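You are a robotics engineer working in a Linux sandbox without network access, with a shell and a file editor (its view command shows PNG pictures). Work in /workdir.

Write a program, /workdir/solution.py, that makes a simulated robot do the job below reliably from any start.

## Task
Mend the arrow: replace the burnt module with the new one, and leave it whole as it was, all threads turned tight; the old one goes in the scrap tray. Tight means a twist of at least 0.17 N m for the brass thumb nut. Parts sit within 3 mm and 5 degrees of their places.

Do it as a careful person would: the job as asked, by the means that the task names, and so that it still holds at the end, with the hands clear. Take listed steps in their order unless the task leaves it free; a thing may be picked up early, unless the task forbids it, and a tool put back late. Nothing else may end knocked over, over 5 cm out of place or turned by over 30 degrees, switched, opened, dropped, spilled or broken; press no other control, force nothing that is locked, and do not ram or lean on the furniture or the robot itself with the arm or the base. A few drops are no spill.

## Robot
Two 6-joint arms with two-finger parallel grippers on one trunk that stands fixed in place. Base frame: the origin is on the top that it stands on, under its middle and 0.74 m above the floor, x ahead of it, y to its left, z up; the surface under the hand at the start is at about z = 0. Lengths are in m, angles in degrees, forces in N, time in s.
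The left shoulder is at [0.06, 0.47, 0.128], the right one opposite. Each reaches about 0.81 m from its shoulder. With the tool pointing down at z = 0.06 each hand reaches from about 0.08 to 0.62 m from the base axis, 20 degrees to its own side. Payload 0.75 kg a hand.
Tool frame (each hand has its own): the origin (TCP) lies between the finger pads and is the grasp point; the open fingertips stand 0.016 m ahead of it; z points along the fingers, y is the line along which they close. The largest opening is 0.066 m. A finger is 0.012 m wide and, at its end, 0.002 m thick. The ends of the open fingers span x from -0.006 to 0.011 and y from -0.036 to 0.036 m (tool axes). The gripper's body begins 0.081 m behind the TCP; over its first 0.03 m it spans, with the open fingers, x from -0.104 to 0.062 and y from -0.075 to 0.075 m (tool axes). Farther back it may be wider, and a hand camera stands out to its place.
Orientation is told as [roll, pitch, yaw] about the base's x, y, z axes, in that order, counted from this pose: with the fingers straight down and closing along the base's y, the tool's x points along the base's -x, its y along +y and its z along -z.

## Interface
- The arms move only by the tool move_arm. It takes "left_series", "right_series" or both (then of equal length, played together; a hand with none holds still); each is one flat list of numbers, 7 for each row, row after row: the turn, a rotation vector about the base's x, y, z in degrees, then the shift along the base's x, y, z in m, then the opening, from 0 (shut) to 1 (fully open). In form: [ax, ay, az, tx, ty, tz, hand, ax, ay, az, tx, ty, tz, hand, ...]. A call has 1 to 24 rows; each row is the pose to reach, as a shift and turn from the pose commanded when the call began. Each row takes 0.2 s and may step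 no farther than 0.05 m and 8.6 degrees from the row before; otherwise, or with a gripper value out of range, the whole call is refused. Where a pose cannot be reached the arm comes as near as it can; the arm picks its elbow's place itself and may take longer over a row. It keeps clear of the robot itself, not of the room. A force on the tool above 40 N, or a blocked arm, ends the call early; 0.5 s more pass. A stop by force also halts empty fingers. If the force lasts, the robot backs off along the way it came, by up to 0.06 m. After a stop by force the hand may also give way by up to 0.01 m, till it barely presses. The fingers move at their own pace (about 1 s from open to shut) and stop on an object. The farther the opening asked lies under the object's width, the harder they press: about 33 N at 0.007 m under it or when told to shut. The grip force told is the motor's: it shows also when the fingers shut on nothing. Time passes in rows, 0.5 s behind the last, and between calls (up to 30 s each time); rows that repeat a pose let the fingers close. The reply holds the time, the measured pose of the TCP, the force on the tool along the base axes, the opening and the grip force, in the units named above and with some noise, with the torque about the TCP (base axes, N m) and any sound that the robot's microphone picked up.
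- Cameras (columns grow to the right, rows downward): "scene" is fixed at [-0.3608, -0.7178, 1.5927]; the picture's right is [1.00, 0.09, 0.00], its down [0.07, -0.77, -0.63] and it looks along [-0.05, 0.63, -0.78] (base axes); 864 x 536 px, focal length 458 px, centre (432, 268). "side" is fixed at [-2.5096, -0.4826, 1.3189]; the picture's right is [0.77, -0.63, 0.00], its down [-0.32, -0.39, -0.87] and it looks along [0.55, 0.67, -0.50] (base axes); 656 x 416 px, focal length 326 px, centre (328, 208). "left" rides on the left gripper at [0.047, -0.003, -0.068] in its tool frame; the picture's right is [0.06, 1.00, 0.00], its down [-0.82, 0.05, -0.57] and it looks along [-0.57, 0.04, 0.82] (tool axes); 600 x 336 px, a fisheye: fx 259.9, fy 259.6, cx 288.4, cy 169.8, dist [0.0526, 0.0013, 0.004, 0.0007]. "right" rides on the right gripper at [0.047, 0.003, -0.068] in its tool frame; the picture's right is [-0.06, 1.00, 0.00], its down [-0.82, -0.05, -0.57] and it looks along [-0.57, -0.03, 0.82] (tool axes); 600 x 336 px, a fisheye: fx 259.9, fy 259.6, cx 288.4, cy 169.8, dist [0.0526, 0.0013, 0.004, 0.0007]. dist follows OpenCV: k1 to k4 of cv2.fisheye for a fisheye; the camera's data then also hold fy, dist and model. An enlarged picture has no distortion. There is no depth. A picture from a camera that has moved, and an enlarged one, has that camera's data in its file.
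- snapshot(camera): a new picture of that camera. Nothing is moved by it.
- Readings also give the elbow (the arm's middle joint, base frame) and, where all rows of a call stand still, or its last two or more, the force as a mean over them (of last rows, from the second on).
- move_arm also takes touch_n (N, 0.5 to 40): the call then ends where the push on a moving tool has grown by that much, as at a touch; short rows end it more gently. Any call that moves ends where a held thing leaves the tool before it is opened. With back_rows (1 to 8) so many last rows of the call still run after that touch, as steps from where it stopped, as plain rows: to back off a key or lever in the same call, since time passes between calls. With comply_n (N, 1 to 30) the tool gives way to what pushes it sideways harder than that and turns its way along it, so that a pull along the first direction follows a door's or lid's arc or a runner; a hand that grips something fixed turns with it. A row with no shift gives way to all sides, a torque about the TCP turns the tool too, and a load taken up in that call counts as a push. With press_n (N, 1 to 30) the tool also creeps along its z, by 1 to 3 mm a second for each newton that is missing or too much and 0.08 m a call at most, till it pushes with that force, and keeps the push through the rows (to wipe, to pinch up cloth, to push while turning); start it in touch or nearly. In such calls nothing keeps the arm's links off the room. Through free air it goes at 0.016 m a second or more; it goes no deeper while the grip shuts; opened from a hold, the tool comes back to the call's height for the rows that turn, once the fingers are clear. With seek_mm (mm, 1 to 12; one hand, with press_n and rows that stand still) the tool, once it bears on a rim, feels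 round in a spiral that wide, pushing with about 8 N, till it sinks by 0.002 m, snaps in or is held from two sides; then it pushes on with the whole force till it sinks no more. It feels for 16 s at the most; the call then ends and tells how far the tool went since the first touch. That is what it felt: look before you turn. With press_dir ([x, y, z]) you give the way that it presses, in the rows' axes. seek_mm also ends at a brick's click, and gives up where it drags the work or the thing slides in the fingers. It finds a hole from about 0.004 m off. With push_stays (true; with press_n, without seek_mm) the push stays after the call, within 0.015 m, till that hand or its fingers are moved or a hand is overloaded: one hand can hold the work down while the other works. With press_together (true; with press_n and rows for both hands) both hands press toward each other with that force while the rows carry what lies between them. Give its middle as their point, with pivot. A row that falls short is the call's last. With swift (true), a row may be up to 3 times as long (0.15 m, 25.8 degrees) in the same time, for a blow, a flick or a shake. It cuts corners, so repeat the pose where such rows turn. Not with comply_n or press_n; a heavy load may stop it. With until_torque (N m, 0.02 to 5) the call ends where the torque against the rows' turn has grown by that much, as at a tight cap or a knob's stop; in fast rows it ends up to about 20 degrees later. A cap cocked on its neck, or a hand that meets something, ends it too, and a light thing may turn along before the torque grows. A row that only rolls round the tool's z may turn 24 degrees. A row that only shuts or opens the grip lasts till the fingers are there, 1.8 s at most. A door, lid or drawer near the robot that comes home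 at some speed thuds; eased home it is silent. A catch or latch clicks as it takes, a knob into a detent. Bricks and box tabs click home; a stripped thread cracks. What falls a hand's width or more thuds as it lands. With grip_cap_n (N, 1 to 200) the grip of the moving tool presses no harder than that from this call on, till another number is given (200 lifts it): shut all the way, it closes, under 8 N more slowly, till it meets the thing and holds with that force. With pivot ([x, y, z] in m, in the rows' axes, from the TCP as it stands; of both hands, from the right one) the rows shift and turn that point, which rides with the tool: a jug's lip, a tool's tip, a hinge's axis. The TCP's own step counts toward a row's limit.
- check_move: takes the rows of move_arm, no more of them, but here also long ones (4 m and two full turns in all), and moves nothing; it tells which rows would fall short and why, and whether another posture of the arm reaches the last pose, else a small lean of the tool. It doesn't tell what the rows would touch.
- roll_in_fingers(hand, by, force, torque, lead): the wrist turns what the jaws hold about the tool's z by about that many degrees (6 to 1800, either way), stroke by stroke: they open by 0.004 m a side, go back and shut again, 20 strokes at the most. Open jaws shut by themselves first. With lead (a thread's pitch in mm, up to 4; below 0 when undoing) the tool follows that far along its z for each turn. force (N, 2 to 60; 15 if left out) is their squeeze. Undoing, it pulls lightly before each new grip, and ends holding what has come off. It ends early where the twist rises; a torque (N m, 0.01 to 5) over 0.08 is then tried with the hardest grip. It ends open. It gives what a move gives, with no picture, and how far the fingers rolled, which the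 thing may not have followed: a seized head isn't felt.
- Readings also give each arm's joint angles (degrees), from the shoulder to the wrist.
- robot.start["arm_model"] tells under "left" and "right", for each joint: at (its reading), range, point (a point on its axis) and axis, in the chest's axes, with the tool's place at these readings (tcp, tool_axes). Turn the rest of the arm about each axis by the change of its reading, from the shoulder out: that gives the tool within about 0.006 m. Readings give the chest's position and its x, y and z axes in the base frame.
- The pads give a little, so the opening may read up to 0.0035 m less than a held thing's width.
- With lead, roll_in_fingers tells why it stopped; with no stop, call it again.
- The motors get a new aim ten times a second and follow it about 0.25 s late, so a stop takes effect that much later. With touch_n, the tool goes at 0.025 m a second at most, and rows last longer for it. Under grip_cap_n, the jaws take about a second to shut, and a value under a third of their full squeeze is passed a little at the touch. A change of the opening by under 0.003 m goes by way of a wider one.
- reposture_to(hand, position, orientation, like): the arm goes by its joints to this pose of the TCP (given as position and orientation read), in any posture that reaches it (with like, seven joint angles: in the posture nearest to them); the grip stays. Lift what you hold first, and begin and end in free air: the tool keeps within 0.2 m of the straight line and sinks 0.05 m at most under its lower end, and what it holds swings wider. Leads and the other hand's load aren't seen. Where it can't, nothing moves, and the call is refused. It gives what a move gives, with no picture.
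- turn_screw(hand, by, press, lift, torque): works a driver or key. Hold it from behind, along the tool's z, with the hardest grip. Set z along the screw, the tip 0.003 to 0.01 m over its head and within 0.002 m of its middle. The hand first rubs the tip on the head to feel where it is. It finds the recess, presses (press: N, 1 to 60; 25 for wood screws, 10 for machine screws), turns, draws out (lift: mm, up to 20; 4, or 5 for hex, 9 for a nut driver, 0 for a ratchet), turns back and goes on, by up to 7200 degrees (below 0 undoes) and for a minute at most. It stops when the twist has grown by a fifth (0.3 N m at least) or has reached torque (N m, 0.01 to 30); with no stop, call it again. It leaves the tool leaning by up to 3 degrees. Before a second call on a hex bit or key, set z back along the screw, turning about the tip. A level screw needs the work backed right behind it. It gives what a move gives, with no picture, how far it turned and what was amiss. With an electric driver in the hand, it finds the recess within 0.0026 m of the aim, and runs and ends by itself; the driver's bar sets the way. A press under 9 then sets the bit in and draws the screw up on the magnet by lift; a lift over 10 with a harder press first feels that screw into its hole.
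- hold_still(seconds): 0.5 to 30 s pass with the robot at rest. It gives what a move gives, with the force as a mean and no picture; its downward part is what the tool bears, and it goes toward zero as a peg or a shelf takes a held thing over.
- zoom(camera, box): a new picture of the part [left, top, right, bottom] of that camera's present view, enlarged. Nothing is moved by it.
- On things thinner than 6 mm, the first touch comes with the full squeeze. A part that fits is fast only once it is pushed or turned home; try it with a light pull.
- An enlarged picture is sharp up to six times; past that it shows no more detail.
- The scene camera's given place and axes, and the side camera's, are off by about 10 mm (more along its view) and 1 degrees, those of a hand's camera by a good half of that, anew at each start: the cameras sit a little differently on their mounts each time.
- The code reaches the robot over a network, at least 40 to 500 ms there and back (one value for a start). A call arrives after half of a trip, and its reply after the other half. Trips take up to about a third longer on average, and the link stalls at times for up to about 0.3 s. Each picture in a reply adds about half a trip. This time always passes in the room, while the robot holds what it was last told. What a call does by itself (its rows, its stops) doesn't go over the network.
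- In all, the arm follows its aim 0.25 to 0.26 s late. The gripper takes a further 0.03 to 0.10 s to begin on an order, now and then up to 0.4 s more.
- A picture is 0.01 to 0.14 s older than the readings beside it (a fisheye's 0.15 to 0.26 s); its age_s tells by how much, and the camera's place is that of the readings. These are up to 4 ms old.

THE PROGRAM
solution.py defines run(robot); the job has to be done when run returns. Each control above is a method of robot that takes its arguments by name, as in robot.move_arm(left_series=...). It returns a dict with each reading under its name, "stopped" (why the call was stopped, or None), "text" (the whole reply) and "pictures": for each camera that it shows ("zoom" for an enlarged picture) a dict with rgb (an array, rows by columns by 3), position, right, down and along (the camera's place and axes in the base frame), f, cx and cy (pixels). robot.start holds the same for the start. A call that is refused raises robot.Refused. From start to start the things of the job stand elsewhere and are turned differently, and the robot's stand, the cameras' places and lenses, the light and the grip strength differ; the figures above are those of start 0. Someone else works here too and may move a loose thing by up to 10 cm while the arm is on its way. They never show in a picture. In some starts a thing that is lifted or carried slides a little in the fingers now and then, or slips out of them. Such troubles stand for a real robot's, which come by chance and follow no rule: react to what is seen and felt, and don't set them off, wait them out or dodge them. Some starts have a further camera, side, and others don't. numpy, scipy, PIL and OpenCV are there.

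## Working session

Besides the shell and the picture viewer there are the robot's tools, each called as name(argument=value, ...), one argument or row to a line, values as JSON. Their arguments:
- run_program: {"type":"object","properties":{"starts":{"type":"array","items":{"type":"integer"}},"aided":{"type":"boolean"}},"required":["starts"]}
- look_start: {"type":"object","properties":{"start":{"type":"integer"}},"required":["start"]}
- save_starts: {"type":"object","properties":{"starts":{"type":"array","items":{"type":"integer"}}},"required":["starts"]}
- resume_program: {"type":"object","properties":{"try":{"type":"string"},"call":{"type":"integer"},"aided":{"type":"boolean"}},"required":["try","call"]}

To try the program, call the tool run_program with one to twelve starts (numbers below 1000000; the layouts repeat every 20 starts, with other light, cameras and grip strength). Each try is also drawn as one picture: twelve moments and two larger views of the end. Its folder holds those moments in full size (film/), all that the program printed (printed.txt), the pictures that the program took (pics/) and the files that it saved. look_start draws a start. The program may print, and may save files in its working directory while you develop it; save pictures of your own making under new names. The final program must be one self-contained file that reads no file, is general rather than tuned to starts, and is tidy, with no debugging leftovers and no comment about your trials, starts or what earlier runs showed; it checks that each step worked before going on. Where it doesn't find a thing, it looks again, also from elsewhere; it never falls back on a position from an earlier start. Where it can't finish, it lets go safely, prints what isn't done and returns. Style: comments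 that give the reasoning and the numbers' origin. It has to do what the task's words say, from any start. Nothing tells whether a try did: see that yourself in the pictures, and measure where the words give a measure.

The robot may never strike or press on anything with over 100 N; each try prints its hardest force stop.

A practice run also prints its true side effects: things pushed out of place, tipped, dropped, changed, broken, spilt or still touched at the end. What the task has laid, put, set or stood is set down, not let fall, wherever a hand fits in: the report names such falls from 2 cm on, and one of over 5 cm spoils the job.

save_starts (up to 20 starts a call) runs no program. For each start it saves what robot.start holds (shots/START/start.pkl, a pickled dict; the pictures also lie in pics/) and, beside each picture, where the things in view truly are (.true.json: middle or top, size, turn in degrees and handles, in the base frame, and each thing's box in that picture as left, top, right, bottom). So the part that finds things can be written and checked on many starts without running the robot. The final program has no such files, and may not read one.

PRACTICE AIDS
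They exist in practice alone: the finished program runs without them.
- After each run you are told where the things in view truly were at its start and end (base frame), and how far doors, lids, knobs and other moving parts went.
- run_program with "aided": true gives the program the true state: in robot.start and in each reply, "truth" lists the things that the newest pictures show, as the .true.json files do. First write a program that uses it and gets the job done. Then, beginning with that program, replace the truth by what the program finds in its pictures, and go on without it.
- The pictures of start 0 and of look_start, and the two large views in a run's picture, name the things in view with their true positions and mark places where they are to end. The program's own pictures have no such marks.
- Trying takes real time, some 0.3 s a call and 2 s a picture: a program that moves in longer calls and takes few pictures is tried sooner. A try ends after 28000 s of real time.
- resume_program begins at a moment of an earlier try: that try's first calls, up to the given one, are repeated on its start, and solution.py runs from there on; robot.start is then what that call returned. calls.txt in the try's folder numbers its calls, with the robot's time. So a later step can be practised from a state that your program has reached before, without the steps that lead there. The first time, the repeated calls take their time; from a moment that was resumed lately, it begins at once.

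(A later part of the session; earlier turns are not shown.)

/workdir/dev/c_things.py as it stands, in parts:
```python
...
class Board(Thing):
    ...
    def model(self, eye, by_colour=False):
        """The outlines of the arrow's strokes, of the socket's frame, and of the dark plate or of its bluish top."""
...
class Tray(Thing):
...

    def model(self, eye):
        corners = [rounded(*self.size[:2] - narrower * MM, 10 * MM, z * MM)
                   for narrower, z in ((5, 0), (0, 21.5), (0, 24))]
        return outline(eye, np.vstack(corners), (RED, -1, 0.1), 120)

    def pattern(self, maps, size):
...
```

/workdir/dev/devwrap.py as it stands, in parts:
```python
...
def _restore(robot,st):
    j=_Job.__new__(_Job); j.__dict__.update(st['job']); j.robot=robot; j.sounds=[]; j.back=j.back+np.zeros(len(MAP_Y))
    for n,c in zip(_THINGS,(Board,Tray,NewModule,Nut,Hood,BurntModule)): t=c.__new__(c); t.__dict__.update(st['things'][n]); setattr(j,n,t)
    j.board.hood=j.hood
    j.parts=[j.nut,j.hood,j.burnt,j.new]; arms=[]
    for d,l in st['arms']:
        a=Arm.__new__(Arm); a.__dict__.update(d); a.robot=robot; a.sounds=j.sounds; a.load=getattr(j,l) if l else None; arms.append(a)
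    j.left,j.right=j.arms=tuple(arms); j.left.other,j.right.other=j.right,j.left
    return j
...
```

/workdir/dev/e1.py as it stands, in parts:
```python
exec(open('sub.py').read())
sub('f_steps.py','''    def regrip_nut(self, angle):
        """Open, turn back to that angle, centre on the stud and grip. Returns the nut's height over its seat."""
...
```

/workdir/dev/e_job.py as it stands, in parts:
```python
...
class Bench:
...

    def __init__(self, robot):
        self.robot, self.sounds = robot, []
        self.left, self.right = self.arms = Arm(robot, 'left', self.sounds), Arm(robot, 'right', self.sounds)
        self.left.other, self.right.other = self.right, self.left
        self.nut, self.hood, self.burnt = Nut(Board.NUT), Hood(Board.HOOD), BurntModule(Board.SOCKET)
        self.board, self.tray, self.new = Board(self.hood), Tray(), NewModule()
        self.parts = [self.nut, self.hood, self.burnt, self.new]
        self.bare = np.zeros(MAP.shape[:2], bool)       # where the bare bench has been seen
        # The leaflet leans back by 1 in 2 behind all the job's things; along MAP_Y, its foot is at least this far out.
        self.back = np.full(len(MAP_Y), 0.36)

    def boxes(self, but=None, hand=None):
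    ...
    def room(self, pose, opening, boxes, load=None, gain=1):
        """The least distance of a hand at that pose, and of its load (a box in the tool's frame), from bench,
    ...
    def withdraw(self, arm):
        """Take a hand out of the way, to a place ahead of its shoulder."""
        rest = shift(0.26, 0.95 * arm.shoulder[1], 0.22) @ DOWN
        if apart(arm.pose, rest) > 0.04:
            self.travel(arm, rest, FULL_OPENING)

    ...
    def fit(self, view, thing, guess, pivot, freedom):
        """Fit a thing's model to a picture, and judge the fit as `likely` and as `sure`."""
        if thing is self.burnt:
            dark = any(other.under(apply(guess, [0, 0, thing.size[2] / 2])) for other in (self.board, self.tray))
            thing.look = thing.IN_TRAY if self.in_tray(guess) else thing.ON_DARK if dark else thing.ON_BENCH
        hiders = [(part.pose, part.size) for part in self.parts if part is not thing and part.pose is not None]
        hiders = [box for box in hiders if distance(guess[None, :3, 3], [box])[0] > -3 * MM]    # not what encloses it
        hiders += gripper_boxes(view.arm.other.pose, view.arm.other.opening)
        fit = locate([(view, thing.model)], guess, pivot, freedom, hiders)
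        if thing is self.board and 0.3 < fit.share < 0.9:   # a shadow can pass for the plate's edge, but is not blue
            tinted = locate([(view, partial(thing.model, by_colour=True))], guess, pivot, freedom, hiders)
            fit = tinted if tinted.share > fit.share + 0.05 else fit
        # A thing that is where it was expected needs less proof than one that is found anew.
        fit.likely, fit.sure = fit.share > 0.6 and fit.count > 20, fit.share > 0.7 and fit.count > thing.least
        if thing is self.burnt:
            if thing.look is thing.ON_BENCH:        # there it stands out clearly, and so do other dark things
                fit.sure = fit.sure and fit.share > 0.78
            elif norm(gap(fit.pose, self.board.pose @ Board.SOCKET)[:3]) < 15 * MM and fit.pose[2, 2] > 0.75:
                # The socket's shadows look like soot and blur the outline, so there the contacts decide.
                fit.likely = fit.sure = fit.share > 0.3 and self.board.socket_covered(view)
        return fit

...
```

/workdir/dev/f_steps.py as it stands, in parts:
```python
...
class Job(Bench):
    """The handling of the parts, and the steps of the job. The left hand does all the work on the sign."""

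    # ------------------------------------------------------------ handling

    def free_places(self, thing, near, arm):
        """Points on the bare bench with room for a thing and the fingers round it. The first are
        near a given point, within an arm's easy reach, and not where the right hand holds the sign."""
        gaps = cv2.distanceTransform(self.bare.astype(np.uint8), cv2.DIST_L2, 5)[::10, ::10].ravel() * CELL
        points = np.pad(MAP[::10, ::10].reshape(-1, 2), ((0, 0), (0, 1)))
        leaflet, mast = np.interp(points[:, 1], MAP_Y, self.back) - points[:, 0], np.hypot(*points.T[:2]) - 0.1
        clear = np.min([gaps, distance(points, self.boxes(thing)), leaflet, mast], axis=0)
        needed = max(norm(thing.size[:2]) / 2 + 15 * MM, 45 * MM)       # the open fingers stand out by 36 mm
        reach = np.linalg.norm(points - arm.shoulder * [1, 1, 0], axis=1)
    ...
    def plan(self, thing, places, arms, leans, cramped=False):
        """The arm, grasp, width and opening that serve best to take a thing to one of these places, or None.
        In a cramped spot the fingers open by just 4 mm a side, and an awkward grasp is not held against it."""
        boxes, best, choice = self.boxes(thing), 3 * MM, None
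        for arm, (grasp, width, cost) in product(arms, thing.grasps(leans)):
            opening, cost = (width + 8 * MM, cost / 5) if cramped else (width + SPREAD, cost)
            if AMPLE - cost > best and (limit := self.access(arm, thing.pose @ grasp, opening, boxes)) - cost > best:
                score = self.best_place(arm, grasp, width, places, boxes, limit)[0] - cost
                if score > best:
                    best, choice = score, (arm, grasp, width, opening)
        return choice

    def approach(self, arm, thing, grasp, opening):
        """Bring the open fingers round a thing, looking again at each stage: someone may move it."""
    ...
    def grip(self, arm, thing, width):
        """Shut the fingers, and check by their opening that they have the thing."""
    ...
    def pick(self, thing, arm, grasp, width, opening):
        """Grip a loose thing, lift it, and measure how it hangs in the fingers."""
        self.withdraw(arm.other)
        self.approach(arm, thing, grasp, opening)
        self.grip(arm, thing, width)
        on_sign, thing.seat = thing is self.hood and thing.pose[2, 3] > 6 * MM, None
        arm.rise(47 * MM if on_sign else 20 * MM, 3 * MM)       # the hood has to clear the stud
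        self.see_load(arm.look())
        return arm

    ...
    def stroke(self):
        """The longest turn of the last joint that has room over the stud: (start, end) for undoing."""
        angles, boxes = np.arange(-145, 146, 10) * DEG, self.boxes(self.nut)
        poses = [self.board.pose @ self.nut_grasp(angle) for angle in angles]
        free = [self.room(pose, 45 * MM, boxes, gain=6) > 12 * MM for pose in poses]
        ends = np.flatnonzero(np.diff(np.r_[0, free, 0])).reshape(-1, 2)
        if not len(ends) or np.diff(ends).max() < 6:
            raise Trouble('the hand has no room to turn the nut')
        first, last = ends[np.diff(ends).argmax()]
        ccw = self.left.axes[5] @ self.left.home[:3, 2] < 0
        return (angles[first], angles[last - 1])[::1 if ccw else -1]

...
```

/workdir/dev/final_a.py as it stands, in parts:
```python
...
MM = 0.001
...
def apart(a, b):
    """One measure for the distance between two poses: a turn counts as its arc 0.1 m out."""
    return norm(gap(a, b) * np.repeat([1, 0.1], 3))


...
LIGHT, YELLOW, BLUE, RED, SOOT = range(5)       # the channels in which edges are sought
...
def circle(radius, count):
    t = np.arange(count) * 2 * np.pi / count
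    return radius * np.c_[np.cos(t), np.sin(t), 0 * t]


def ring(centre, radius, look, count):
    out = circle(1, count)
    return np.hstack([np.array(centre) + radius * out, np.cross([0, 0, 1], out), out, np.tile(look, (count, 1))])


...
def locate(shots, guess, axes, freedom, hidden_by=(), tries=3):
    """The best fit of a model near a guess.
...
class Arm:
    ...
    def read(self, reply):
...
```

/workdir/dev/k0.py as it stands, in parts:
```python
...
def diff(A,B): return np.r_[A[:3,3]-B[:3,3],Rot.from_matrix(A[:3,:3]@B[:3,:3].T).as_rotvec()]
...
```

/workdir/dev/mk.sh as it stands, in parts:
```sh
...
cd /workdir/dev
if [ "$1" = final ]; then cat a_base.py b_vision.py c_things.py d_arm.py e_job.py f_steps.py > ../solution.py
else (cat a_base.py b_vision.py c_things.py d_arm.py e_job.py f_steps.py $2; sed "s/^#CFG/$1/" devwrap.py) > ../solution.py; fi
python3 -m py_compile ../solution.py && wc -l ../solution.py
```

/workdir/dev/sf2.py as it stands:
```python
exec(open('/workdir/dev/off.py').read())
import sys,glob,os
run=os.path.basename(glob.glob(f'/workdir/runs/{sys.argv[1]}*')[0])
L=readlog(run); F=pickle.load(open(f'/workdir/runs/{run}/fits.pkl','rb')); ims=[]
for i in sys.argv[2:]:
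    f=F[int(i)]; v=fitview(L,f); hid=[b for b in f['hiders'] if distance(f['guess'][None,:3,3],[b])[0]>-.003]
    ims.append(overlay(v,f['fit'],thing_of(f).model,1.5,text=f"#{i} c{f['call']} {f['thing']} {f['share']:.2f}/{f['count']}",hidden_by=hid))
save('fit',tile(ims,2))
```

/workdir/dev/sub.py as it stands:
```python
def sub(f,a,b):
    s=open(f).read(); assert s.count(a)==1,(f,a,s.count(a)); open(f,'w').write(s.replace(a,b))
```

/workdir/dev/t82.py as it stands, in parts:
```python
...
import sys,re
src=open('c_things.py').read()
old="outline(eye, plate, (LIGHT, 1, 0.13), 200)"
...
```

```bash
cd /workdir/dev; cat a_base.py; sed -n 160,300p ../runs/053_start715/trace.txt | grep -v "fit#\|settle" | cut -c1-190
```

```text
"""Mend the arrow sign: thumb nut off, hood off, burnt module into the scrap tray, new module in, hood on, nut tight.

The arms read their pose some millimetres and degrees wrong, and a part has about a millimetre of play on its seat. So
the program first measures the cameras' mounts and the joints' zero errors, and from then on steers by the hand cameras:
it fits edge models of the things to the pictures, and lines a part up with its seat within one picture. It looks again
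just before each grasp, and checks each grasp and each placing by the fingers' opening, by sound, by twist or in a
picture. After a slip, or if a thing has been moved, it searches for the thing and takes that step again.

Lengths are in metres and angles in radians, unless a comment says otherwise.
"""
from contextlib import suppress
from functools import lru_cache, partial
from itertools import islice, product

import cv2
import numpy as np
from scipy.ndimage import map_coordinates
from scipy.optimize import least_squares
from scipy.spatial.transform import Rotation

MM = 0.001
DEG = np.pi / 180


class Trouble(Exception):
    """A step has not worked; the text says what was seen or felt."""


class Moved(Trouble):
    """A thing is no longer where it was seen."""


class Unreached(Trouble):
    """A hand has no way to a pose."""


# ---------------------------------------------------------------- poses (4 x 4 matrices)

def frame(turn=np.eye(3), place=(0, 0, 0)):
    pose = np.eye(4)
    pose[:3, :3], pose[:3, 3] = turn, place
    return pose


def shift(x=0.0, y=0.0, z=0.0):
    return frame(place=(x, y, z))


def spin(x=0.0, y=0.0, z=0.0):
    return frame(Rotation.from_rotvec([x, y, z]).as_matrix())


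def flat(x, y, yaw, z=0.0):
    return shift(x, y, z) @ spin(z=yaw)


def nudge(six):
    return shift(*six[:3]) @ spin(*six[3:])


def inverse(pose):
    return frame(pose[:3, :3].T, -pose[:3, :3].T @ pose[:3, 3])


def apply(pose, points):
    return np.asarray(points, float) @ pose[:3, :3].T + pose[:3, 3]


def gap(to, origin):
    """Shift and rotation vector that lead from one pose to another, in their common axes."""
    turn = Rotation.from_matrix(to[:3, :3] @ origin[:3, :3].T).as_rotvec()
    return np.r_[to[:3, 3] - origin[:3, 3], turn]


def amounts(*six):
    """Three lengths in mm and three angles in degrees, as m and radians."""
    return np.array(six) * np.repeat([MM, DEG], 3)


def apart(a, b):
    """One measure for the distance between two poses: a turn counts as its arc 0.1 m out."""
    return norm(gap(a, b) * np.repeat([1, 0.1], 3))


def yaw_of(pose):
    return np.arctan2(pose[1, 0], pose[0, 0])


def wrap(angle):
    return (angle + np.pi) % (2 * np.pi) - np.pi


def norm(vector):
    return float(np.linalg.norm(vector))


def orthonormal(columns):
    u, _, v = np.linalg.svd(np.array(columns, float).T)
    return u @ v


DOWN = spin(y=np.pi)        # the tool with its fingers straight down, closing along y


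def leaning(point, heading, lean, yaw):
    """The tool's pose at a point: fingers down, turned by yaw, then leant towards a heading."""
    return shift(*point) @ spin(z=heading) @ spin(y=lean) @ spin(z=yaw - heading) @ DOWN


def read_pose(reply, side):
    turn = Rotation.from_euler('xyz', reply[side + '_orientation'], degrees=True).as_matrix()
    return frame(turn @ DOWN[:3, :3], reply[side + '_position'])
[172]   roll 240 -> (127.5,-52.2,65.7,y62.2,t0.1) J6 144.7 lead 0.46 F [ 1.1 -2.9  3.8] T [ 0.1   0.02 -0.08] op 0.0237 
[177]   off_seat thumb nut [ 0.4   0.03  0.33  0.04  0.07 -0.  ] 
[180] GRIP thumb nut left 0.0237 (126.1,-53.3,67.7,y-177.5,t0.4) 
[180]   nut height 5.45 board (157.2,19.9,0.1,y-94.3,t0.4) 
[181]   roll 240 -> (127.0,-52.7,68.7,y61.6,t0.2) J6 144.2 lead 0.71 F [ 0.8 -3.  -0.2] T [-0.05  0.01 -0.12] op 0.0237 
[186]   off_seat thumb nut [ 0.63  0.    0.03  0.02  0.13 -0.  ] 
[191] GRIP thumb nut left 0.0237 (125.9,-53.0,66.0,y-177.7,t0.7) 
[191]   nut height 5.48 board (156.7,19.8,-0.4,y-94.2,t0.4) 
[192]   roll 240 -> (127.4,-52.8,65.8,y62.3,t0.6) J6 144.7 lead 0.49 F [ 1.3 -7.1  6.7] T [ 0.27  0.11 -0.08] op 0.0235 
[195]   held True [  0.03   0.16 -20.05] tilt 1.2 
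[195]   over_seat [   1.46    0.48   12.24    0.27    0.96 -120.01] 
[197]   STOP stopped in row 8 (left hand): the held thing left the tool; the commanded pose is now the measured one
[197] Trying again: the thumb nut slipped out of the fingers.
[200] RECOVER None 
[201] travel left (159.8,-43.2,110.0,y61.9,t0.0) miss [ 0.47 -0.49 -4.29  0.65  0.12 -0.06] q [ 79.  37.  59.  -3.  89. 141.] sag [ 0.01 -1.3  -0.38  0.03 -0.26  0.1 ] 
[202] FOUND thumb nut (141.9,-73.7,52.7,y-163.7,t90.0) back 0.405 <4s>
[202] plan thumb nut 80 places -> None 
[202] plan thumb nut 80 places -> left (-8.7,-0.0,7.0,y137.8,t90.0) 
[203] travel left (137.3,-68.5,101.0,y-48.5,t0.0) miss [ 0.19  0.66 -0.18 -0.13  0.02  0.37] q [81. 41. 51. -3. 91. 34.] sag [ 0.06 -0.99 -0.98  0.03  0.15 -0.22] 
[209] GRIP thumb nut left 0.0232 (137.4,-68.3,59.5,y-48.9,t0.2) 
[211]   held True [ 7.4  -0.08 -6.59] tilt 89.8 
[212]   STOP stopped in row 10 (left hand): the held thing left the tool; the commanded pose is now the measured one
[212] Trying again: the thumb nut slipped out of the fingers.
[215] RECOVER None 
[216] travel left (215.8,-28.6,110.0,y-48.7,t0.0) miss [-0.58  0.03 -6.78  0.91  0.2   0.  ] q [72. 37. 59. -3. 89. 24.] sag [-0.06 -1.44 -0.62  0.05 -0.17 -0.14] 
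[218] travel left (260.0,446.6,220.0,y0.0,t0.0) miss [-2.39 -1.42  5.1  -0.13 -1.55 -0.22] q [  7. -31. 120.  -3.  94.   7.] sag [-0.61  0.04 -0.63  0.11 -0.08 -0.47] 
[219] travel right (309.7,-169.8,110.0,y71.3,t0.0) miss [ 0.23 -0.35 -4.27 -0.8   0.66 -0.26] q [ 50.  11. 100.   4.  70. -18.] sag [ 0.02 -0.98 -0.42  0.07 -0.46 -0.14] 
[221] travel right (310.4,-81.7,110.0,y71.3,t0.0) miss [-0.44  0.68 -2.49 -0.04  0.02 -0.02] q [ 57.  23.  81.   4.  75. -11.] sag [-0.07 -1.19 -0.57  0.07 -0.14 -0.25] 
[223] travel right (260.0,-446.4,220.0,y0.0,t0.0) miss [-1.64 -0.12  5.02  0.26 -1.53  0.23] q [  6. -31. 119.   4.  90.   9.] sag [-0.01  0.18 -0.53  0.07  0.    0.05] 
[225] travel left (146.7,-3.6,110.0,y-138.7,t0.0) miss [  1.79   5.65 -12.49   1.36   0.35   0.15] q [ 79.  27.  77.  -3.  81. -59.] sag [ 0.01 -0.37 -1.92  0.07  0.62 -0.07] 
[227] travel left (151.6,-12.7,110.0,y-18.6,t0.0) miss [-0.52 -2.89  0.47 -0.08  0.02 -0.27] q [79. 29. 71. -3. 84. 60.] sag [ 0.01 -0.89 -0.97  0.03  0.26  0.1 ] 
[229] travel left (260.0,446.6,220.0,y0.0,t0.0) miss [-2.29  0.29  5.45 -0.01 -0.96 -0.05] q [  6. -31. 120.  -3.  95.   7.] sag [-0.09  0.21 -0.97  0.14 -0.18  0.05] 
[230] travel right (313.6,-77.5,110.0,y101.2,t0.0) miss [ 0.31  1.59 -9.79 -1.15  0.57 -0.  ] q [ 57.  25.  79.   4.  77. -41.] sag [ 0.07 -1.29 -0.1   0.18 -0.43 -0.12] 
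[232] travel right (260.0,-446.4,220.0,y0.0,t0.0) miss [-1.22  1.08  2.9   0.38 -1.24  0.34] q [  7. -31. 119.   4.  90.   9.] sag [-0.04 -0.2  -0.28 -0.05 -0.07  0.11] 
[235] travel left (157.7,-12.0,110.0,y131.2,t0.0) miss [ -0.73  -0.62 -11.12   1.12   0.26   0.1 ] q [  78.   30.   72.   -3.   83. -150.] sag [ 0.04 -1.17 -0.45  0.08 -0.15  0.09] 
[236] FOUND thumb nut (144.6,-12.0,24.3,y-21.9,t90.0) back 0.405 <26s>
[236] plan thumb nut 80 places -> None 
[236] plan thumb nut 80 places -> right (-8.9,2.3,7.0,y75.0,t90.0) 
[239] travel left (260.0,446.6,220.0,y0.0,t0.0) miss [-2.83  0.64  2.61 -0.2  -1.07  0.09] q [  6. -31. 120.  -3.  94.   7.] sag [ 0.21  0.14 -0.83  0.01  0.    0.17] 
[240] travel right (151.5,-9.6,72.1,y90.4,t15.0) miss [-2.13 -0.93 -9.69 -1.14  0.41 -0.06] q [80. 38. 66.  1. 91. -7.] sag [-0.05 -1.17 -0.52 -0.21 -0.15 -0.21] 
[249] GRIP thumb nut right 0.0133 (151.3,-10.0,35.1,y87.4,t15.3) 
[251]   held False [-0.06  7.   -9.04] tilt 89.6 
[252] travel right (279.9,2.5,51.0,y90.4,t15.4) miss [-0.45  0.39  4.28  0.08 -0.11 -0.02] q [ 67.  51.  44.  -3.  99. -20.] sag [-0.08 -1.15 -0.56  0.04  0.   -0.24] 
[253]   held False [-0.06  7.   -9.04] tilt 89.6 
[255]   set_down 6.3 -> (280.3,3.2,21.6,y90.8,t15.2) F [ 2.4  9.1 10.9] load (273.4,0.7,12.9,y58.8,t89.8) 
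[261] travel right (260.0,-446.4,220.0,y0.0,t0.0) miss [-2.73 -0.52  6.24  0.17 -1.44  0.1 ] q [  6. -31. 119.   4.  90.  10.] sag [-0.09 -0.06 -0.65  0.07  0.14 -0.02] 
[262] travel left (280.3,29.7,110.0,y0.5,t0.0) miss [ -6.11   1.13 -13.21   1.65   0.87  -0.61] q [64. 30. 72. -3. 84. 64.] sag [-0.11 -0.81 -0.96  0.07 -0.19  0.07] 
[263] FOUND thumb nut (273.0,29.2,12.2,y-64.7,t90.0) back 0.405 
[263] plan thumb nut 80 places -> left (-10.7,-0.0,12.8,y180.0,t50.0) <6s>
[265] travel left (285.8,29.5,56.7,y-178.7,t40.0) miss [ 1.19 -1.39 -3.44 -0.09 -0.45  0.33] q [  51.   51.   52.   29.  106. -127.] sag [-0.14 -1.04 -0.96  0.16  0.49  0.03] 
[278] GRIP thumb nut left 0.0235 (283.7,29.0,23.4,y-177.4,t39.5) 
[280]   held True [  2.52   0.12 -15.58] tilt 50.4 
[282] travel left (334.0,45.9,48.3,y136.1,t32.4) miss [ 1.41  0.48  6.33 -0.71  0.02  0.66] q [  60.   19.  106.  -24.   29. -146.] sag [-0.07 -0.71 -0.79 -0.13  0.05  0.44] 
[283]   held True [  2.4    0.   -15.33] tilt 50.2 
[285]   set_down 5.7 -> (336.0,42.2,19.4,y136.4,t33.0) F [-0.5  1.6  6.8] load (340.5,37.7,5.3,y-43.7,t17.2) 
[290] travel left (342.0,36.4,110.0,y166.5,t0.0) miss [-0.12  0.37  0.17 -0.   -0.11 -0.14] q [  57.   34.   62.   -3.   87. -137.] sag [-0.03 -0.96 -0.93 -0.09  0.12  0.01] 
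[291] FOUND thumb nut (342.4,34.9,14.2,y135.3,t0.0) back 0.405 
[291] plan thumb nut 80 places -> left (4.5,0.0,-6.4,y0.0,t30.0) <8s>
[292] travel left (339.2,38.0,48.0,y135.4,t30.0) miss [ 2.96 -1.08  4.72 -0.34 -0.24  0.31] q [  59.   21.  101.  -19.   33. -152.] sag [-0.03 -0.77 -0.35 -0.09 -0.26  0.01] 
[293] Trying again: the thumb nut was moved.
[294] RECOVER None 
[295] travel left (342.4,34.8,110.0,y165.5,t0.0) miss [-0.82 -0.81  0.13 -0.2  -0.14 -0.24] q [  57.   35.   62.   -3.   87. -138.] sag [-0.16 -0.95 -1.05  0.07  0.38  0.09] 
[296] FOUND thumb nut (342.9,34.8,14.1,y135.8,t0.0) back 0.405 
[296] plan thumb nut 80 places -> left (4.5,0.0,-6.4,y0.0,t30.0) <9s>
[297] travel left (339.7,37.9,47.9,y135.8,t30.0) miss [ 3.08 -1.38  2.51 -0.25 -0.05  0.28] q [  60.   22.  101.  -19.   33. -152.] sag [-0.16 -0.95 -0.36 -0.19  0.06  0.29] 
[298] Trying again: the thumb nut was moved.
[299] RECOVER None 
[300] travel left (342.9,34.8,110.0,y166.2,t0.0) miss [ 1.41  0.55  0.87  0.02 -0.06 -0.34] q [  56.   35.   61.   -3.   88. -137.] sag [-0.02 -1.17 -0.51  0.38 -0.17  0.27] 
[301] FOUND thumb nut (342.9,34.7,14.3,y136.5,t0.0) back 0.405 
[301] plan thumb nut 80 places -> left (4.5,0.0,-6.4,y0.0,t30.0) <8s>
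[302] travel left (339.7,37.8,48.1,y136.5,t30.0) miss [ 1.08  1.67  0.54 -0.35  0.19  0.83] q [  60.   22.  102.  -20.   33. -150.] sag [-0.02 -0.96 -0.78  0.49 -0.02 -0.18] 
[303] Trying again: the thumb nut was moved.
[304] RECOVER None 
[305] travel left (342.9,34.7,110.0,y167.8,t0.0) miss [ 1.81  1.29 -1.34  0.38 -0.58  0.01] q [  57.   35.   61.   -3.   88. -135.] sag [-0.04 -1.04 -0.83  0.26  0.08  0.26] 
```

```bash
cd /workdir/dev; cat > e2.py <<'EOF'
exec(open('sub.py').read())
sub('c_things.py','''    def model(self, eye):
        """Its outline and the rim of its near face. The far end mirrors what it lies on, so it counts less."""
        corners = [circle(r * MM, 32) + [0, 0, z * MM] for r, z in ((11.4, 0), (12.2, 0.8), (12.2, 13.2), (11.4, 14))]
        near = self.size[2] * (eye[2] > self.size[2] / 2)
''','''    def model(self, eye, glaring=False):
        """Its outline and the rim of its near face. The far end mirrors what it lies on, so it counts less."""
        near = self.size[2] * (eye[2] > self.size[2] / 2)
        if glaring:
            return ring([0, 0, near], 11.8 * MM, (LIGHT, -1, 0.08), 48)
        corners = [circle(r * MM, 32) + [0, 0, z * MM] for r, z in ((11.4, 0), (12.2, 0.8), (12.2, 13.2), (11.4, 14))]
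''')
sub('e_job.py','''            fit = tinted if tinted.share > fit.share + 0.05 else fit
''','''            fit = tinted if tinted.share > fit.share + 0.05 else fit
        if thing is self.nut and fit.share <= 0.6:      # seen squarely, the brass can glare as a plain white disc
            disc = locate([(view, partial(thing.model, glaring=True))], guess, pivot, freedom, hiders)
            fit = disc if disc.share > 0.9 and disc.count > thing.least else fit
''')
sub('f_steps.py','''    # ------------------------------------------------------------ handling

''','''    def __init__(self, robot):
        super().__init__(robot)
        self.tried = []     # the poses from which a hand has gone to grip something

    # ------------------------------------------------------------ handling

    def staleness(self, pose):
        """A cost for gripping from a pose yet again. One mishap may be chance; after two, the view may be at fault."""
        return 5 * MM * max(0, sum(apart(pose, earlier) < 20 * MM for earlier in self.tried) - 1)

''')
sub('f_steps.py','''            opening, cost = (width + 8 * MM, cost / 5) if cramped''','''            cost += self.staleness(thing.pose @ grasp)
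            opening, cost = (width + 8 * MM, cost / 5) if cramped''')
sub('f_steps.py','''        self.withdraw(arm.other)
        self.approach(arm, thing, grasp, opening)
        self.grip(arm, thing, width)
''','''        self.tried.append(thing.pose @ grasp)
        self.withdraw(arm.other)
        self.approach(arm, thing, grasp, opening)
        self.grip(arm, thing, width)
''')
sub('f_steps.py','''        free = [self.room(pose, 45 * MM, boxes, gain=6) > 12 * MM for pose in poses]
''','''        free = [self.room(pose, 45 * MM, boxes, gain=6) > 12 * MM and not self.staleness(pose) for pose in poses]
''')
EOF
python3 e2.py; grep -n "def stroke" -A14 f_steps.py; python3 sf2.py 042_start300 73 74 75 76; grep -h "stroke" ../runs/04[5-7]_*/trace.txt ../runs/053_*/trace.txt | awk '{print $3,$4,$5,$6}' | tr -d '[]' | awk '{d=$2-$1; if(d<0)d=-d; print d}' | sort -n | uniq -c
```

```text
267:    def stroke(self):
268-        """The longest turn of the last joint that has room over the stud: (start, end) for undoing."""
269-        angles, boxes = np.arange(-145, 146, 10) * DEG, self.boxes(self.nut)
270-        poses = [self.board.pose @ self.nut_grasp(angle) for angle in angles]
271-        free = [self.room(pose, 45 * MM, boxes, gain=6) > 12 * MM and not self.staleness(pose) for pose in poses]
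272-        ends = np.flatnonzero(np.diff(np.r_[0, free, 0])).reshape(-1, 2)
273-        if not len(ends) or np.diff(ends).max() < 6:
274-            raise Trouble('the hand has no room to turn the nut')
275-        first, last = ends[np.diff(ends).argmax()]
276-        ccw = self.left.axes[5] @ self.left.home[:3, 2] < 0
277-        return (angles[first], angles[last - 1])[::1 if ccw else -1]
278-
279-    def regrip_nut(self, angle, undoing=False):
280-        """Open, turn back to that angle, centre on the nut and grip. Returns how far it has risen along the thread."""
281-        arm, nut = self.left, self.nut
      4 210
      3 240
     97 290
```

View /workdir/pics/fit.png

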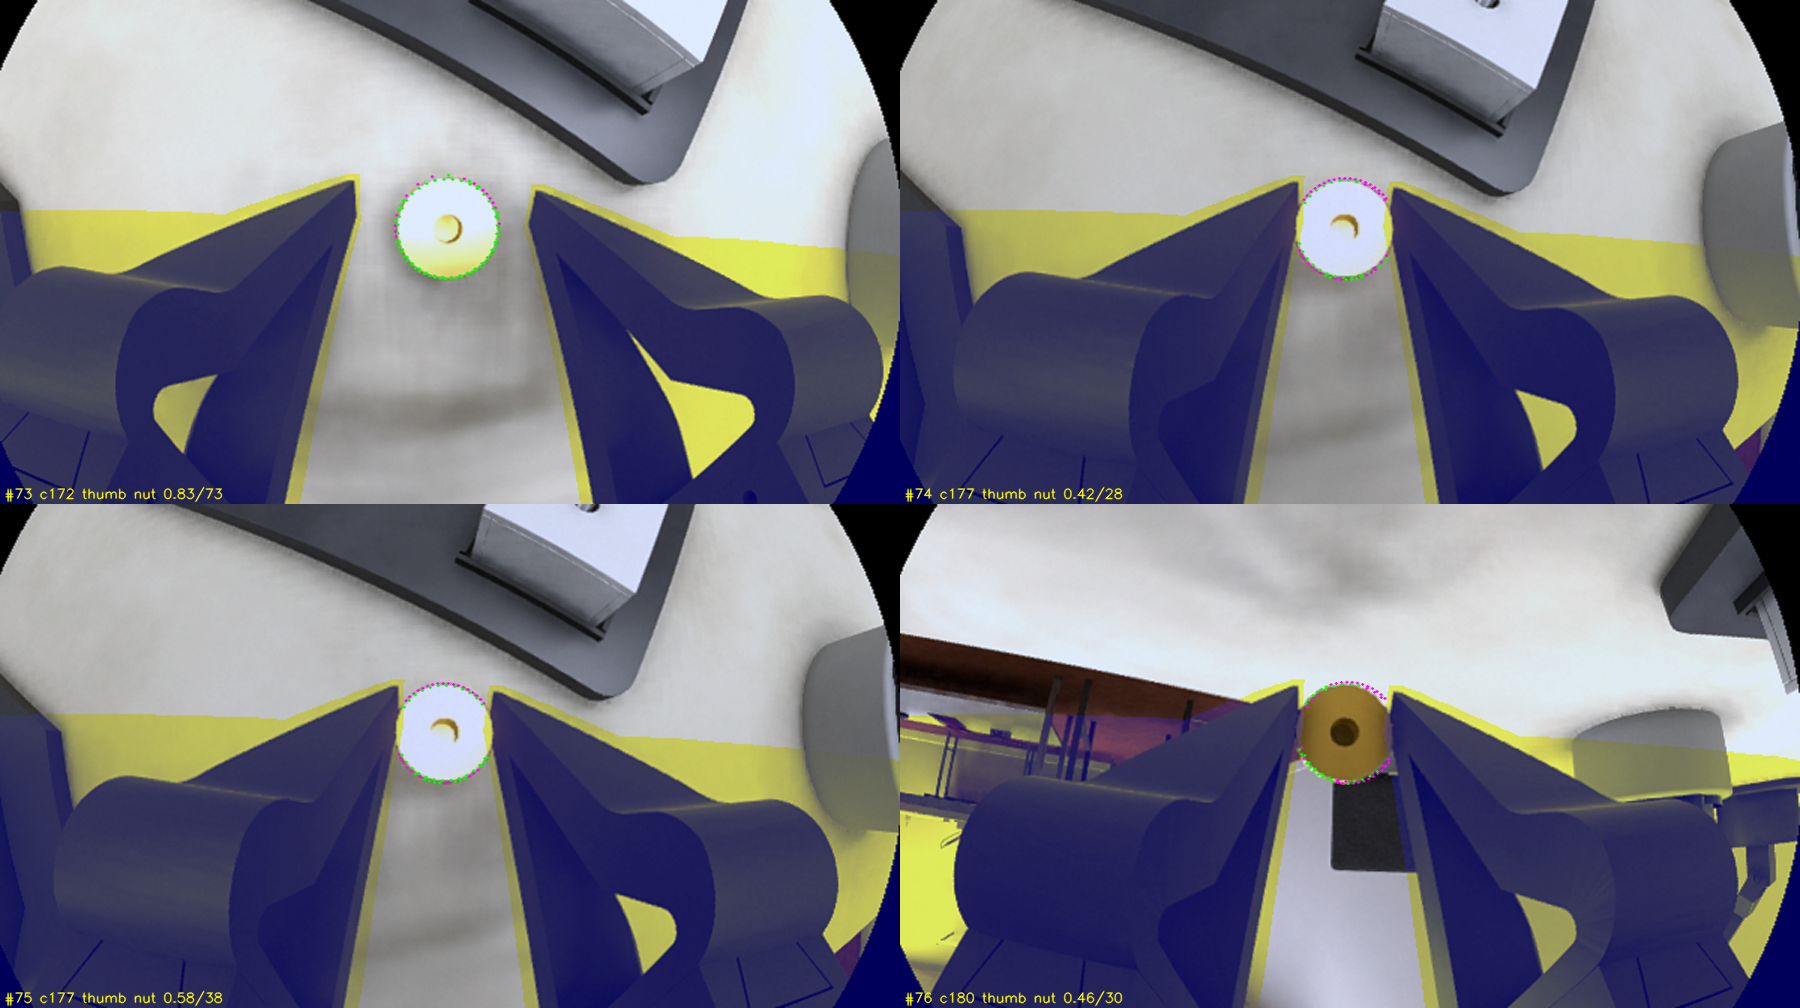

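```bash
cd /workdir/dev; cat > e3.py <<'EOF'
exec(open('sub.py').read())
sub('f_steps.py','''        first, last = ends[np.diff(ends).argmax()]
''','''        first, last = ends[np.diff(ends).argmax()]
        self.tried += [poses[first], poses[last - 1]]
''')
sub('devwrap.py',"j.robot=robot; j.sounds=[];","j.robot=robot; j.sounds=[]; j.tried=getattr(j,'tried',[]);")
EOF
python3 e3.py; cat mk.sh; ./mk.sh "RESUME=('053_start717',0);REPLAY=163;UNTIL=1"; grep -n "^RESUME\|^#CFG" -A1 ../solution.py | head; sed -n 160,166p ../runs/053_start717/calls.txt | cut -c1-100
```

```text
#!/bin/bash
# mk.sh "cfg" [extra.py]   |   mk.sh final
cd /workdir/dev
if [ "$1" = final ]; then cat a_base.py b_vision.py c_things.py d_arm.py e_job.py f_steps.py > ../solution.py
else (cat a_base.py b_vision.py c_things.py d_arm.py e_job.py f_steps.py $2; sed "s/^#CFG/$1/" devwrap.py) > ../solution.py; fi
python3 -m py_compile ../solution.py && wc -l ../solution.py
2129 ../solution.py
2019:RESUME=None; UNTIL=99; VERBOSE=1; REPLAY=None; CHAOS=None
2020:RESUME=('053_start717',0);REPLAY=163;UNTIL=1
2021-class Logged:
160 335.6 s move_arm
161 339.4 s move_arm
162 340.7 s move_arm
163 340.8 s snapshot
164 345.0 s move_arm
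165 346.4 s move_arm
166 346.6 s snapshot
```

resume_program(
  try="053_start717",
  call=163,
  aided=true,
)

```text
start 717: the program ran to its end; ended at 391 s after 16 calls; force stops 0; side effects: none; picture: runs/054_start717/film.png
truly, at the start (base frame, m): arrow sign board middle [0.382, 0.149, 0.024], turned -61.0 degrees; grey hood middle [0.418, 0.083, 0.026], turned -61.0 degrees; new module middle [0.162, 0.103, 0.01], turned 90.0 degrees; brass thumb nut middle [0.396, 0.071, 0.047], turned -61.0 degrees; scrap tray top [0.278, -0.088, 0.004], turned 125.0 degrees; scrap tray middle [0.278, -0.088, 0.012], turned 125.0 degrees; blue neon vee middle [0.345, -0.265, 0.008], turned -86.0 degrees; long blue neon stroke middle [0.245, -0.265, 0.008], turned -93.0 degrees; orange neon curl middle [0.442, -0.29, 0.008], turned -98.0 degrees; arrow sign leaflet middle [0.62, 0.114, 0.133], turned -91.0 degrees
truly, at the end (base frame, m): arrow sign board middle [0.379, 0.146, 0.024], turned -62.0 degrees; grey hood middle [0.413, 0.08, 0.026], turned -62.0 degrees; new module middle [0.162, 0.103, 0.01], turned 90.0 degrees; brass thumb nut middle [0.298, 0.061, 0.007], turned 19.0 degrees; scrap tray top [0.278, -0.088, 0.004], turned 125.0 degrees; scrap tray middle [0.278, -0.088, 0.012], turned 125.0 degrees; marked clear plate middle [0.32, -0.48, 0.005], turned -90.0 degrees; long blue neon stroke middle [0.245, -0.265, 0.008], turned -93.0 degrees; blue neon vee middle [0.345, -0.265, 0.008], turned -86.0 degrees; arrow sign leaflet middle [0.62, 0.114, 0.133], turned -91.0 degrees; gel glue bottle middle [0.435, -0.675, 0.061], turned -90.0 degrees; cocktail sign leaflet middle [0.619, -0.48, 0.133], turned -90.0 degrees
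The arrow is mended.
```

```bash
cd /workdir/dev; tail -32 ../runs/054_start717/trace.txt | cut -c1-200; ./mk.sh "RESUME=('053_start715',0);REPLAY=293;UNTIL=1"
```

```text
[145]   settle [-0.15  0.07  1.39 -0.74  0.1  -0.04] 
[146] GRIP thumb nut left 0.0238 (394.4,69.2,68.0,y164.9,t0.9) 
[146]   nut height 4.67 board (380.6,146.3,0.4,y-61.0,t0.4) 
[147]   roll 290 -> (394.6,68.9,69.4,y95.0,t0.9) J6 144.7 lead 0.48 F [-1.2  1.1 -0.3] T [ 0.05 -0.15 -0.12] op 0.0238 
[152]   fit#19 sign 0.83/160 (379.6,145.0,0.6,y-61.0,t0.4) d=[-0.94 -1.26  0.6  -0.06 -0.35 -0.01] s=0.2 
[152]   fit#20 thumb nut 0.89/71 (393.7,67.6,46.2,y-61.0,t0.3) d=[-0.07  0.23  0.73 -0.03  0.04 -0.  ] s=0.4 
[152]   off_seat thumb nut [-0.24  0.05  0.73 -0.05 -0.01 -0.  ] 
[156]   settle [-0.49 -0.23 -0.31  0.3  -0.16 -0.09] 
[157] GRIP thumb nut left 0.0241 (392.2,67.1,67.5,y164.7,t0.6) 
[157]   nut height 5.40 board (379.6,145.0,0.6,y-61.0,t0.4) 
[158]   roll 289 -> (393.9,65.1,70.5,y93.9,t0.9) J6 144.6 lead 0.45 F [ 1.6 -2.4 -2.4] T [ 0.1   0.03 -0.09] op 0.0241 
[163]   fit#21 sign 0.80/156 (379.0,144.3,0.2,y-61.1,t0.4) d=[-0.59 -0.72  0.25 -0.41 -0.13 -0.13] s=0.2 
[163]   off_seat thumb nut None 
[163]   fit#23 sign 0.79/151 (378.7,144.8,0.1,y-61.1,t0.1) d=[-0.29  0.52  0.13 -0.08 -0.01  0.04] s=0.2 
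[163]   fit#24 thumb nut 0.61/49 (393.3,64.3,44.7,y-61.0,t4.8) d=[ 0.3  -2.89 -0.96  3.87 -2.86  0.  ] s=0.9 
[163]   off_seat thumb nut [ 2.67 -1.13 -0.96  4.38  2.01 -0.  ] 
[165]   settle [ 0.34 -0.28  0.97 -0.1  -0.57 -0.14] 
[166] GRIP thumb nut left 0.0234 (393.3,64.8,65.7,y164.9,t0.4) 
[166]   nut height 7.20 board (378.7,144.8,0.1,y-61.1,t0.1) <4s>
[167]   roll 289 -> (394.0,68.7,65.5,y94.4,t0.8) J6 144.6 lead 0.62 F [ 1.7 -3.5  9.7] T [ 0.13  0.28 -0.07] op 0.0234 
[170]   fit#25 thumb nut 0.71/36 (392.4,69.2,48.8,y-131.5,t1.6) d=[-0.29  0.16  0.76  0.09  0.07 -0.01] s=0.8 
[170]   fit#26 thumb nut 0.94/45 (392.6,68.9,49.7,y-131.8,t7.7) d=[-0.09 -0.11  1.68  6.36  0.73 -0.05] s=0.7 
[170]   held True [ -0.05   0.14 -19.31] tilt 6.7 
[170]   fit#27 sign 0.89/205 (379.7,145.1,0.4,y-61.4,t0.3) d=[ 1.05  0.28  0.37  0.01 -0.34 -0.34] s=0.2 
[170]   over_seat [ -1.72   0.18   9.26  -3.     7.7  -69.99] 
[172] travel left (299.8,62.3,49.2,y94.4,t6.7) miss [ 2.4  -1.54  3.97 -0.25  0.05  0.05] q [ 61.  25.  89.  -3.  59. 151.] sag [ 0.01 -0.76  0.08 -0.23 -0.87  0.24] 
[173]   fit#28 thumb nut 0.96/46 (302.4,58.1,34.2,y-131.5,t0.7) d=[ 0.05 -0.24  0.21 -0.49 -0.02 -0.01] s=0.6 
[173]   held True [ -0.32   0.11 -19.13] tilt 6.2 
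[175]   set_down 7.0 -> (299.3,62.8,18.5,y94.5,t6.5) F [ 0.3 -0.1  8.8] load (299.7,60.4,-0.5,y-131.5,t0.5) 
[179]   fit#29 thumb nut 0.86/69 (300.0,59.9,-0.2,y-131.7,t0.0) d=[ 0.36 -0.42 -0.21 -0.04 -0.01 -0.22] s=0.7 
[179] CHECKPOINT 1 undo_nut [('arrow sig', [0.379, 0.146, 0.024], -62.0, 0), ('grey hood', [0.413, 0.08, 0.026], -62.0, 0), ('new modul', [0.162, 0.103, 0.01], 90.0, 0), ('brass thu', [0.298, 0.061, 0
[179] The arrow is mended.
2129 ../solution.py
```

resume_program(
  try="053_start715",
  call=293,
  aided=true,
)

```text
start 715: the program crashed; ended at 662 s after 0 calls; force stops 0; side effects: none; picture: runs/055_start715/film.png
truly, at the start (base frame, m): arrow sign board middle [0.153, 0.023, 0.024], turned -92.0 degrees; grey hood middle [0.151, -0.052, 0.026], turned -92.0 degrees; new module middle [0.369, 0.169, 0.01], turned -3.0 degrees; scrap tray top [0.345, -0.115, 0.004], turned -90.0 degrees; scrap tray middle [0.345, -0.115, 0.012], turned -90.0 degrees; arrow sign leaflet middle [0.539, -0.041, 0.133], turned -89.0 degrees; orange neon curl middle [0.391, -0.34, 0.008], turned -98.0 degrees; blue neon vee middle [0.294, -0.315, 0.008], turned -86.0 degrees; long blue neon stroke middle [0.195, -0.315, 0.008], turned -93.0 degrees; yellow neon reel middle [0.545, 0.405, 0.018], turned -138.0 degrees; cocktail sign leaflet middle [0.569, -0.53, 0.133], turned -90.0 degrees; marked clear plate middle [0.27, -0.53, 0.005], turned -90.0 degrees
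truly, at the end (base frame, m): arrow sign board middle [0.151, 0.025, 0.024], turned -93.0 degrees; grey hood middle [0.147, -0.05, 0.026], turned -93.0 degrees; new module middle [0.369, 0.169, 0.01], turned -3.0 degrees; brass thumb nut middle [0.336, 0.044, 0.007], turned -110.0 degrees; scrap tray top [0.345, -0.115, 0.004], turned -90.0 degrees; scrap tray middle [0.345, -0.115, 0.012], turned -90.0 degrees; arrow sign leaflet middle [0.539, -0.041, 0.133], turned -89.0 degrees; marked clear plate middle [0.27, -0.53, 0.005], turned -90.0 degrees; blue neon vee middle [0.294, -0.315, 0.008], turned -86.0 degrees; long blue neon stroke middle [0.195, -0.315, 0.008], turned -93.0 degrees; orange neon curl middle [0.391, -0.34, 0.008], turned -98.0 degrees; gel glue bottle middle [0.385, -0.725, 0.061], turned -90.0 degrees; cocktail sign leaflet middle [0.569, -0.53, 0.133], turned -90.0 degrees; yellow neon reel middle [0.545, 0.405, 0.018], turned -138.0 degrees
y", line 2007, in run
    step(job)
    ~~~~^^^^^
  File "solution.py", line 2119, in g
    try: f(job)
         ~^^^^^
  File "solution.py", line 1802, in undo_nut
    self.park(self.nut)
    ~~~~~~~~~^^^^^^^^^^
  File "solution.py", line 1621, in park
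    self.bring(thing, places, lambda arm: self.put_down(arm, places()), self.arms)
    ~~~~~~~~~~^^^^^^^^^^^^^^^^^^^^^^^^^^^^^^^^^^^^^^^^^^^^^^^^^^^^^^^^^^^^^^^^^^^^
  File "solution.py", line 1614, in bring
    return self.persist(action, 10)
           ~~~~~~~~~~~~^^^^^^^^^^^^
  File "solution.py", line 1204, in persist
    return action(attempt)
  File "solution.py", line 1612, in action
    return put(holder or self.take(thing, places, arms, leans))
                         ~~~~~~~~~^^^^^^^^^^^^^^^^^^^^^^^^^^^^
  File "solution.py", line 1585, in take
    self.find(thing)
    ~~~~~~~~~^^^^^^^
  File "solution.py", line 2054, in g
    t=_tm.process_time(); r=f(self,*a,**k); m=show(self,r,*a,**k); t=_tm.process_time()-t
                            ~^^^^^^^^^^^^^
  File "solution.py", line 1331, in find
    view = self.look_from_above(point, height, arms or self.arms, yaws)
  File "solution.py", line 1175, in look_from_above
    if self.viewpoint(arm, point, height, yaws):
       ~~~~~~~~~~~~~~^^^^^^^^^^^^^^^^^^^^^^^^^^
  File "solution.py", line 1166, in viewpoint
    self.travel(arm, pose, None if arm.load else FULL_OPENING)
    ~~~~~~~~~~~^^^^^^^^^^^^^^^^^^^^^^^^^^^^^^^^^^^^^^^^^^^^^^^
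  File "solution.py", line 2054, in g
    t=_tm.process_time(); r=f(self,*a,**k); m=show(self,r,*a,**k); t=_tm.process_time()-t
                            ~^^^^^^^^^^^^^
  File "solution.py", line 1148, in travel
    arm.follow(best_path[1:] or best_path, wait=1)
    ~~~~~~~~~~^^^^^^^^^^^^^^^^^^^^^^^^^^^^^^^^^^^^
  File "solution.py", line 925, in follow
    self.send(targets + targets[-1:] * wait)
    ~~~~~~~~~^^^^^^^^^^^^^^^^^^^^^^^^^^^^^^^
  File "solution.py", line 882, in send
    stopped = self.call('move_arm', **series, **options)['stopped'] or ''
              ~~~~~~~~~^^^^^^^^^^^^^^^^^^^^^^^^^^^^^^^^^
  File "solution.py", line 2093, in _chaos
    return _call(self,control,**a)
  File "solution.py", line 843, in call
    reply = getattr(self.robot, control)(**arguments)
  File "solution.py", line 2037, in g
    assert all(np.allclose(ok[k],kw[k],atol=2e-4) for k in ok if 'series' in k),'replay differs'
           ~~~^^^^^^^^^^^^^^^^^^^^^^^^^^^^^^^^^^^^^^^^^^^^^^^^^^^^^^^^^^^^^^^^^
AssertionError: replay differs
```

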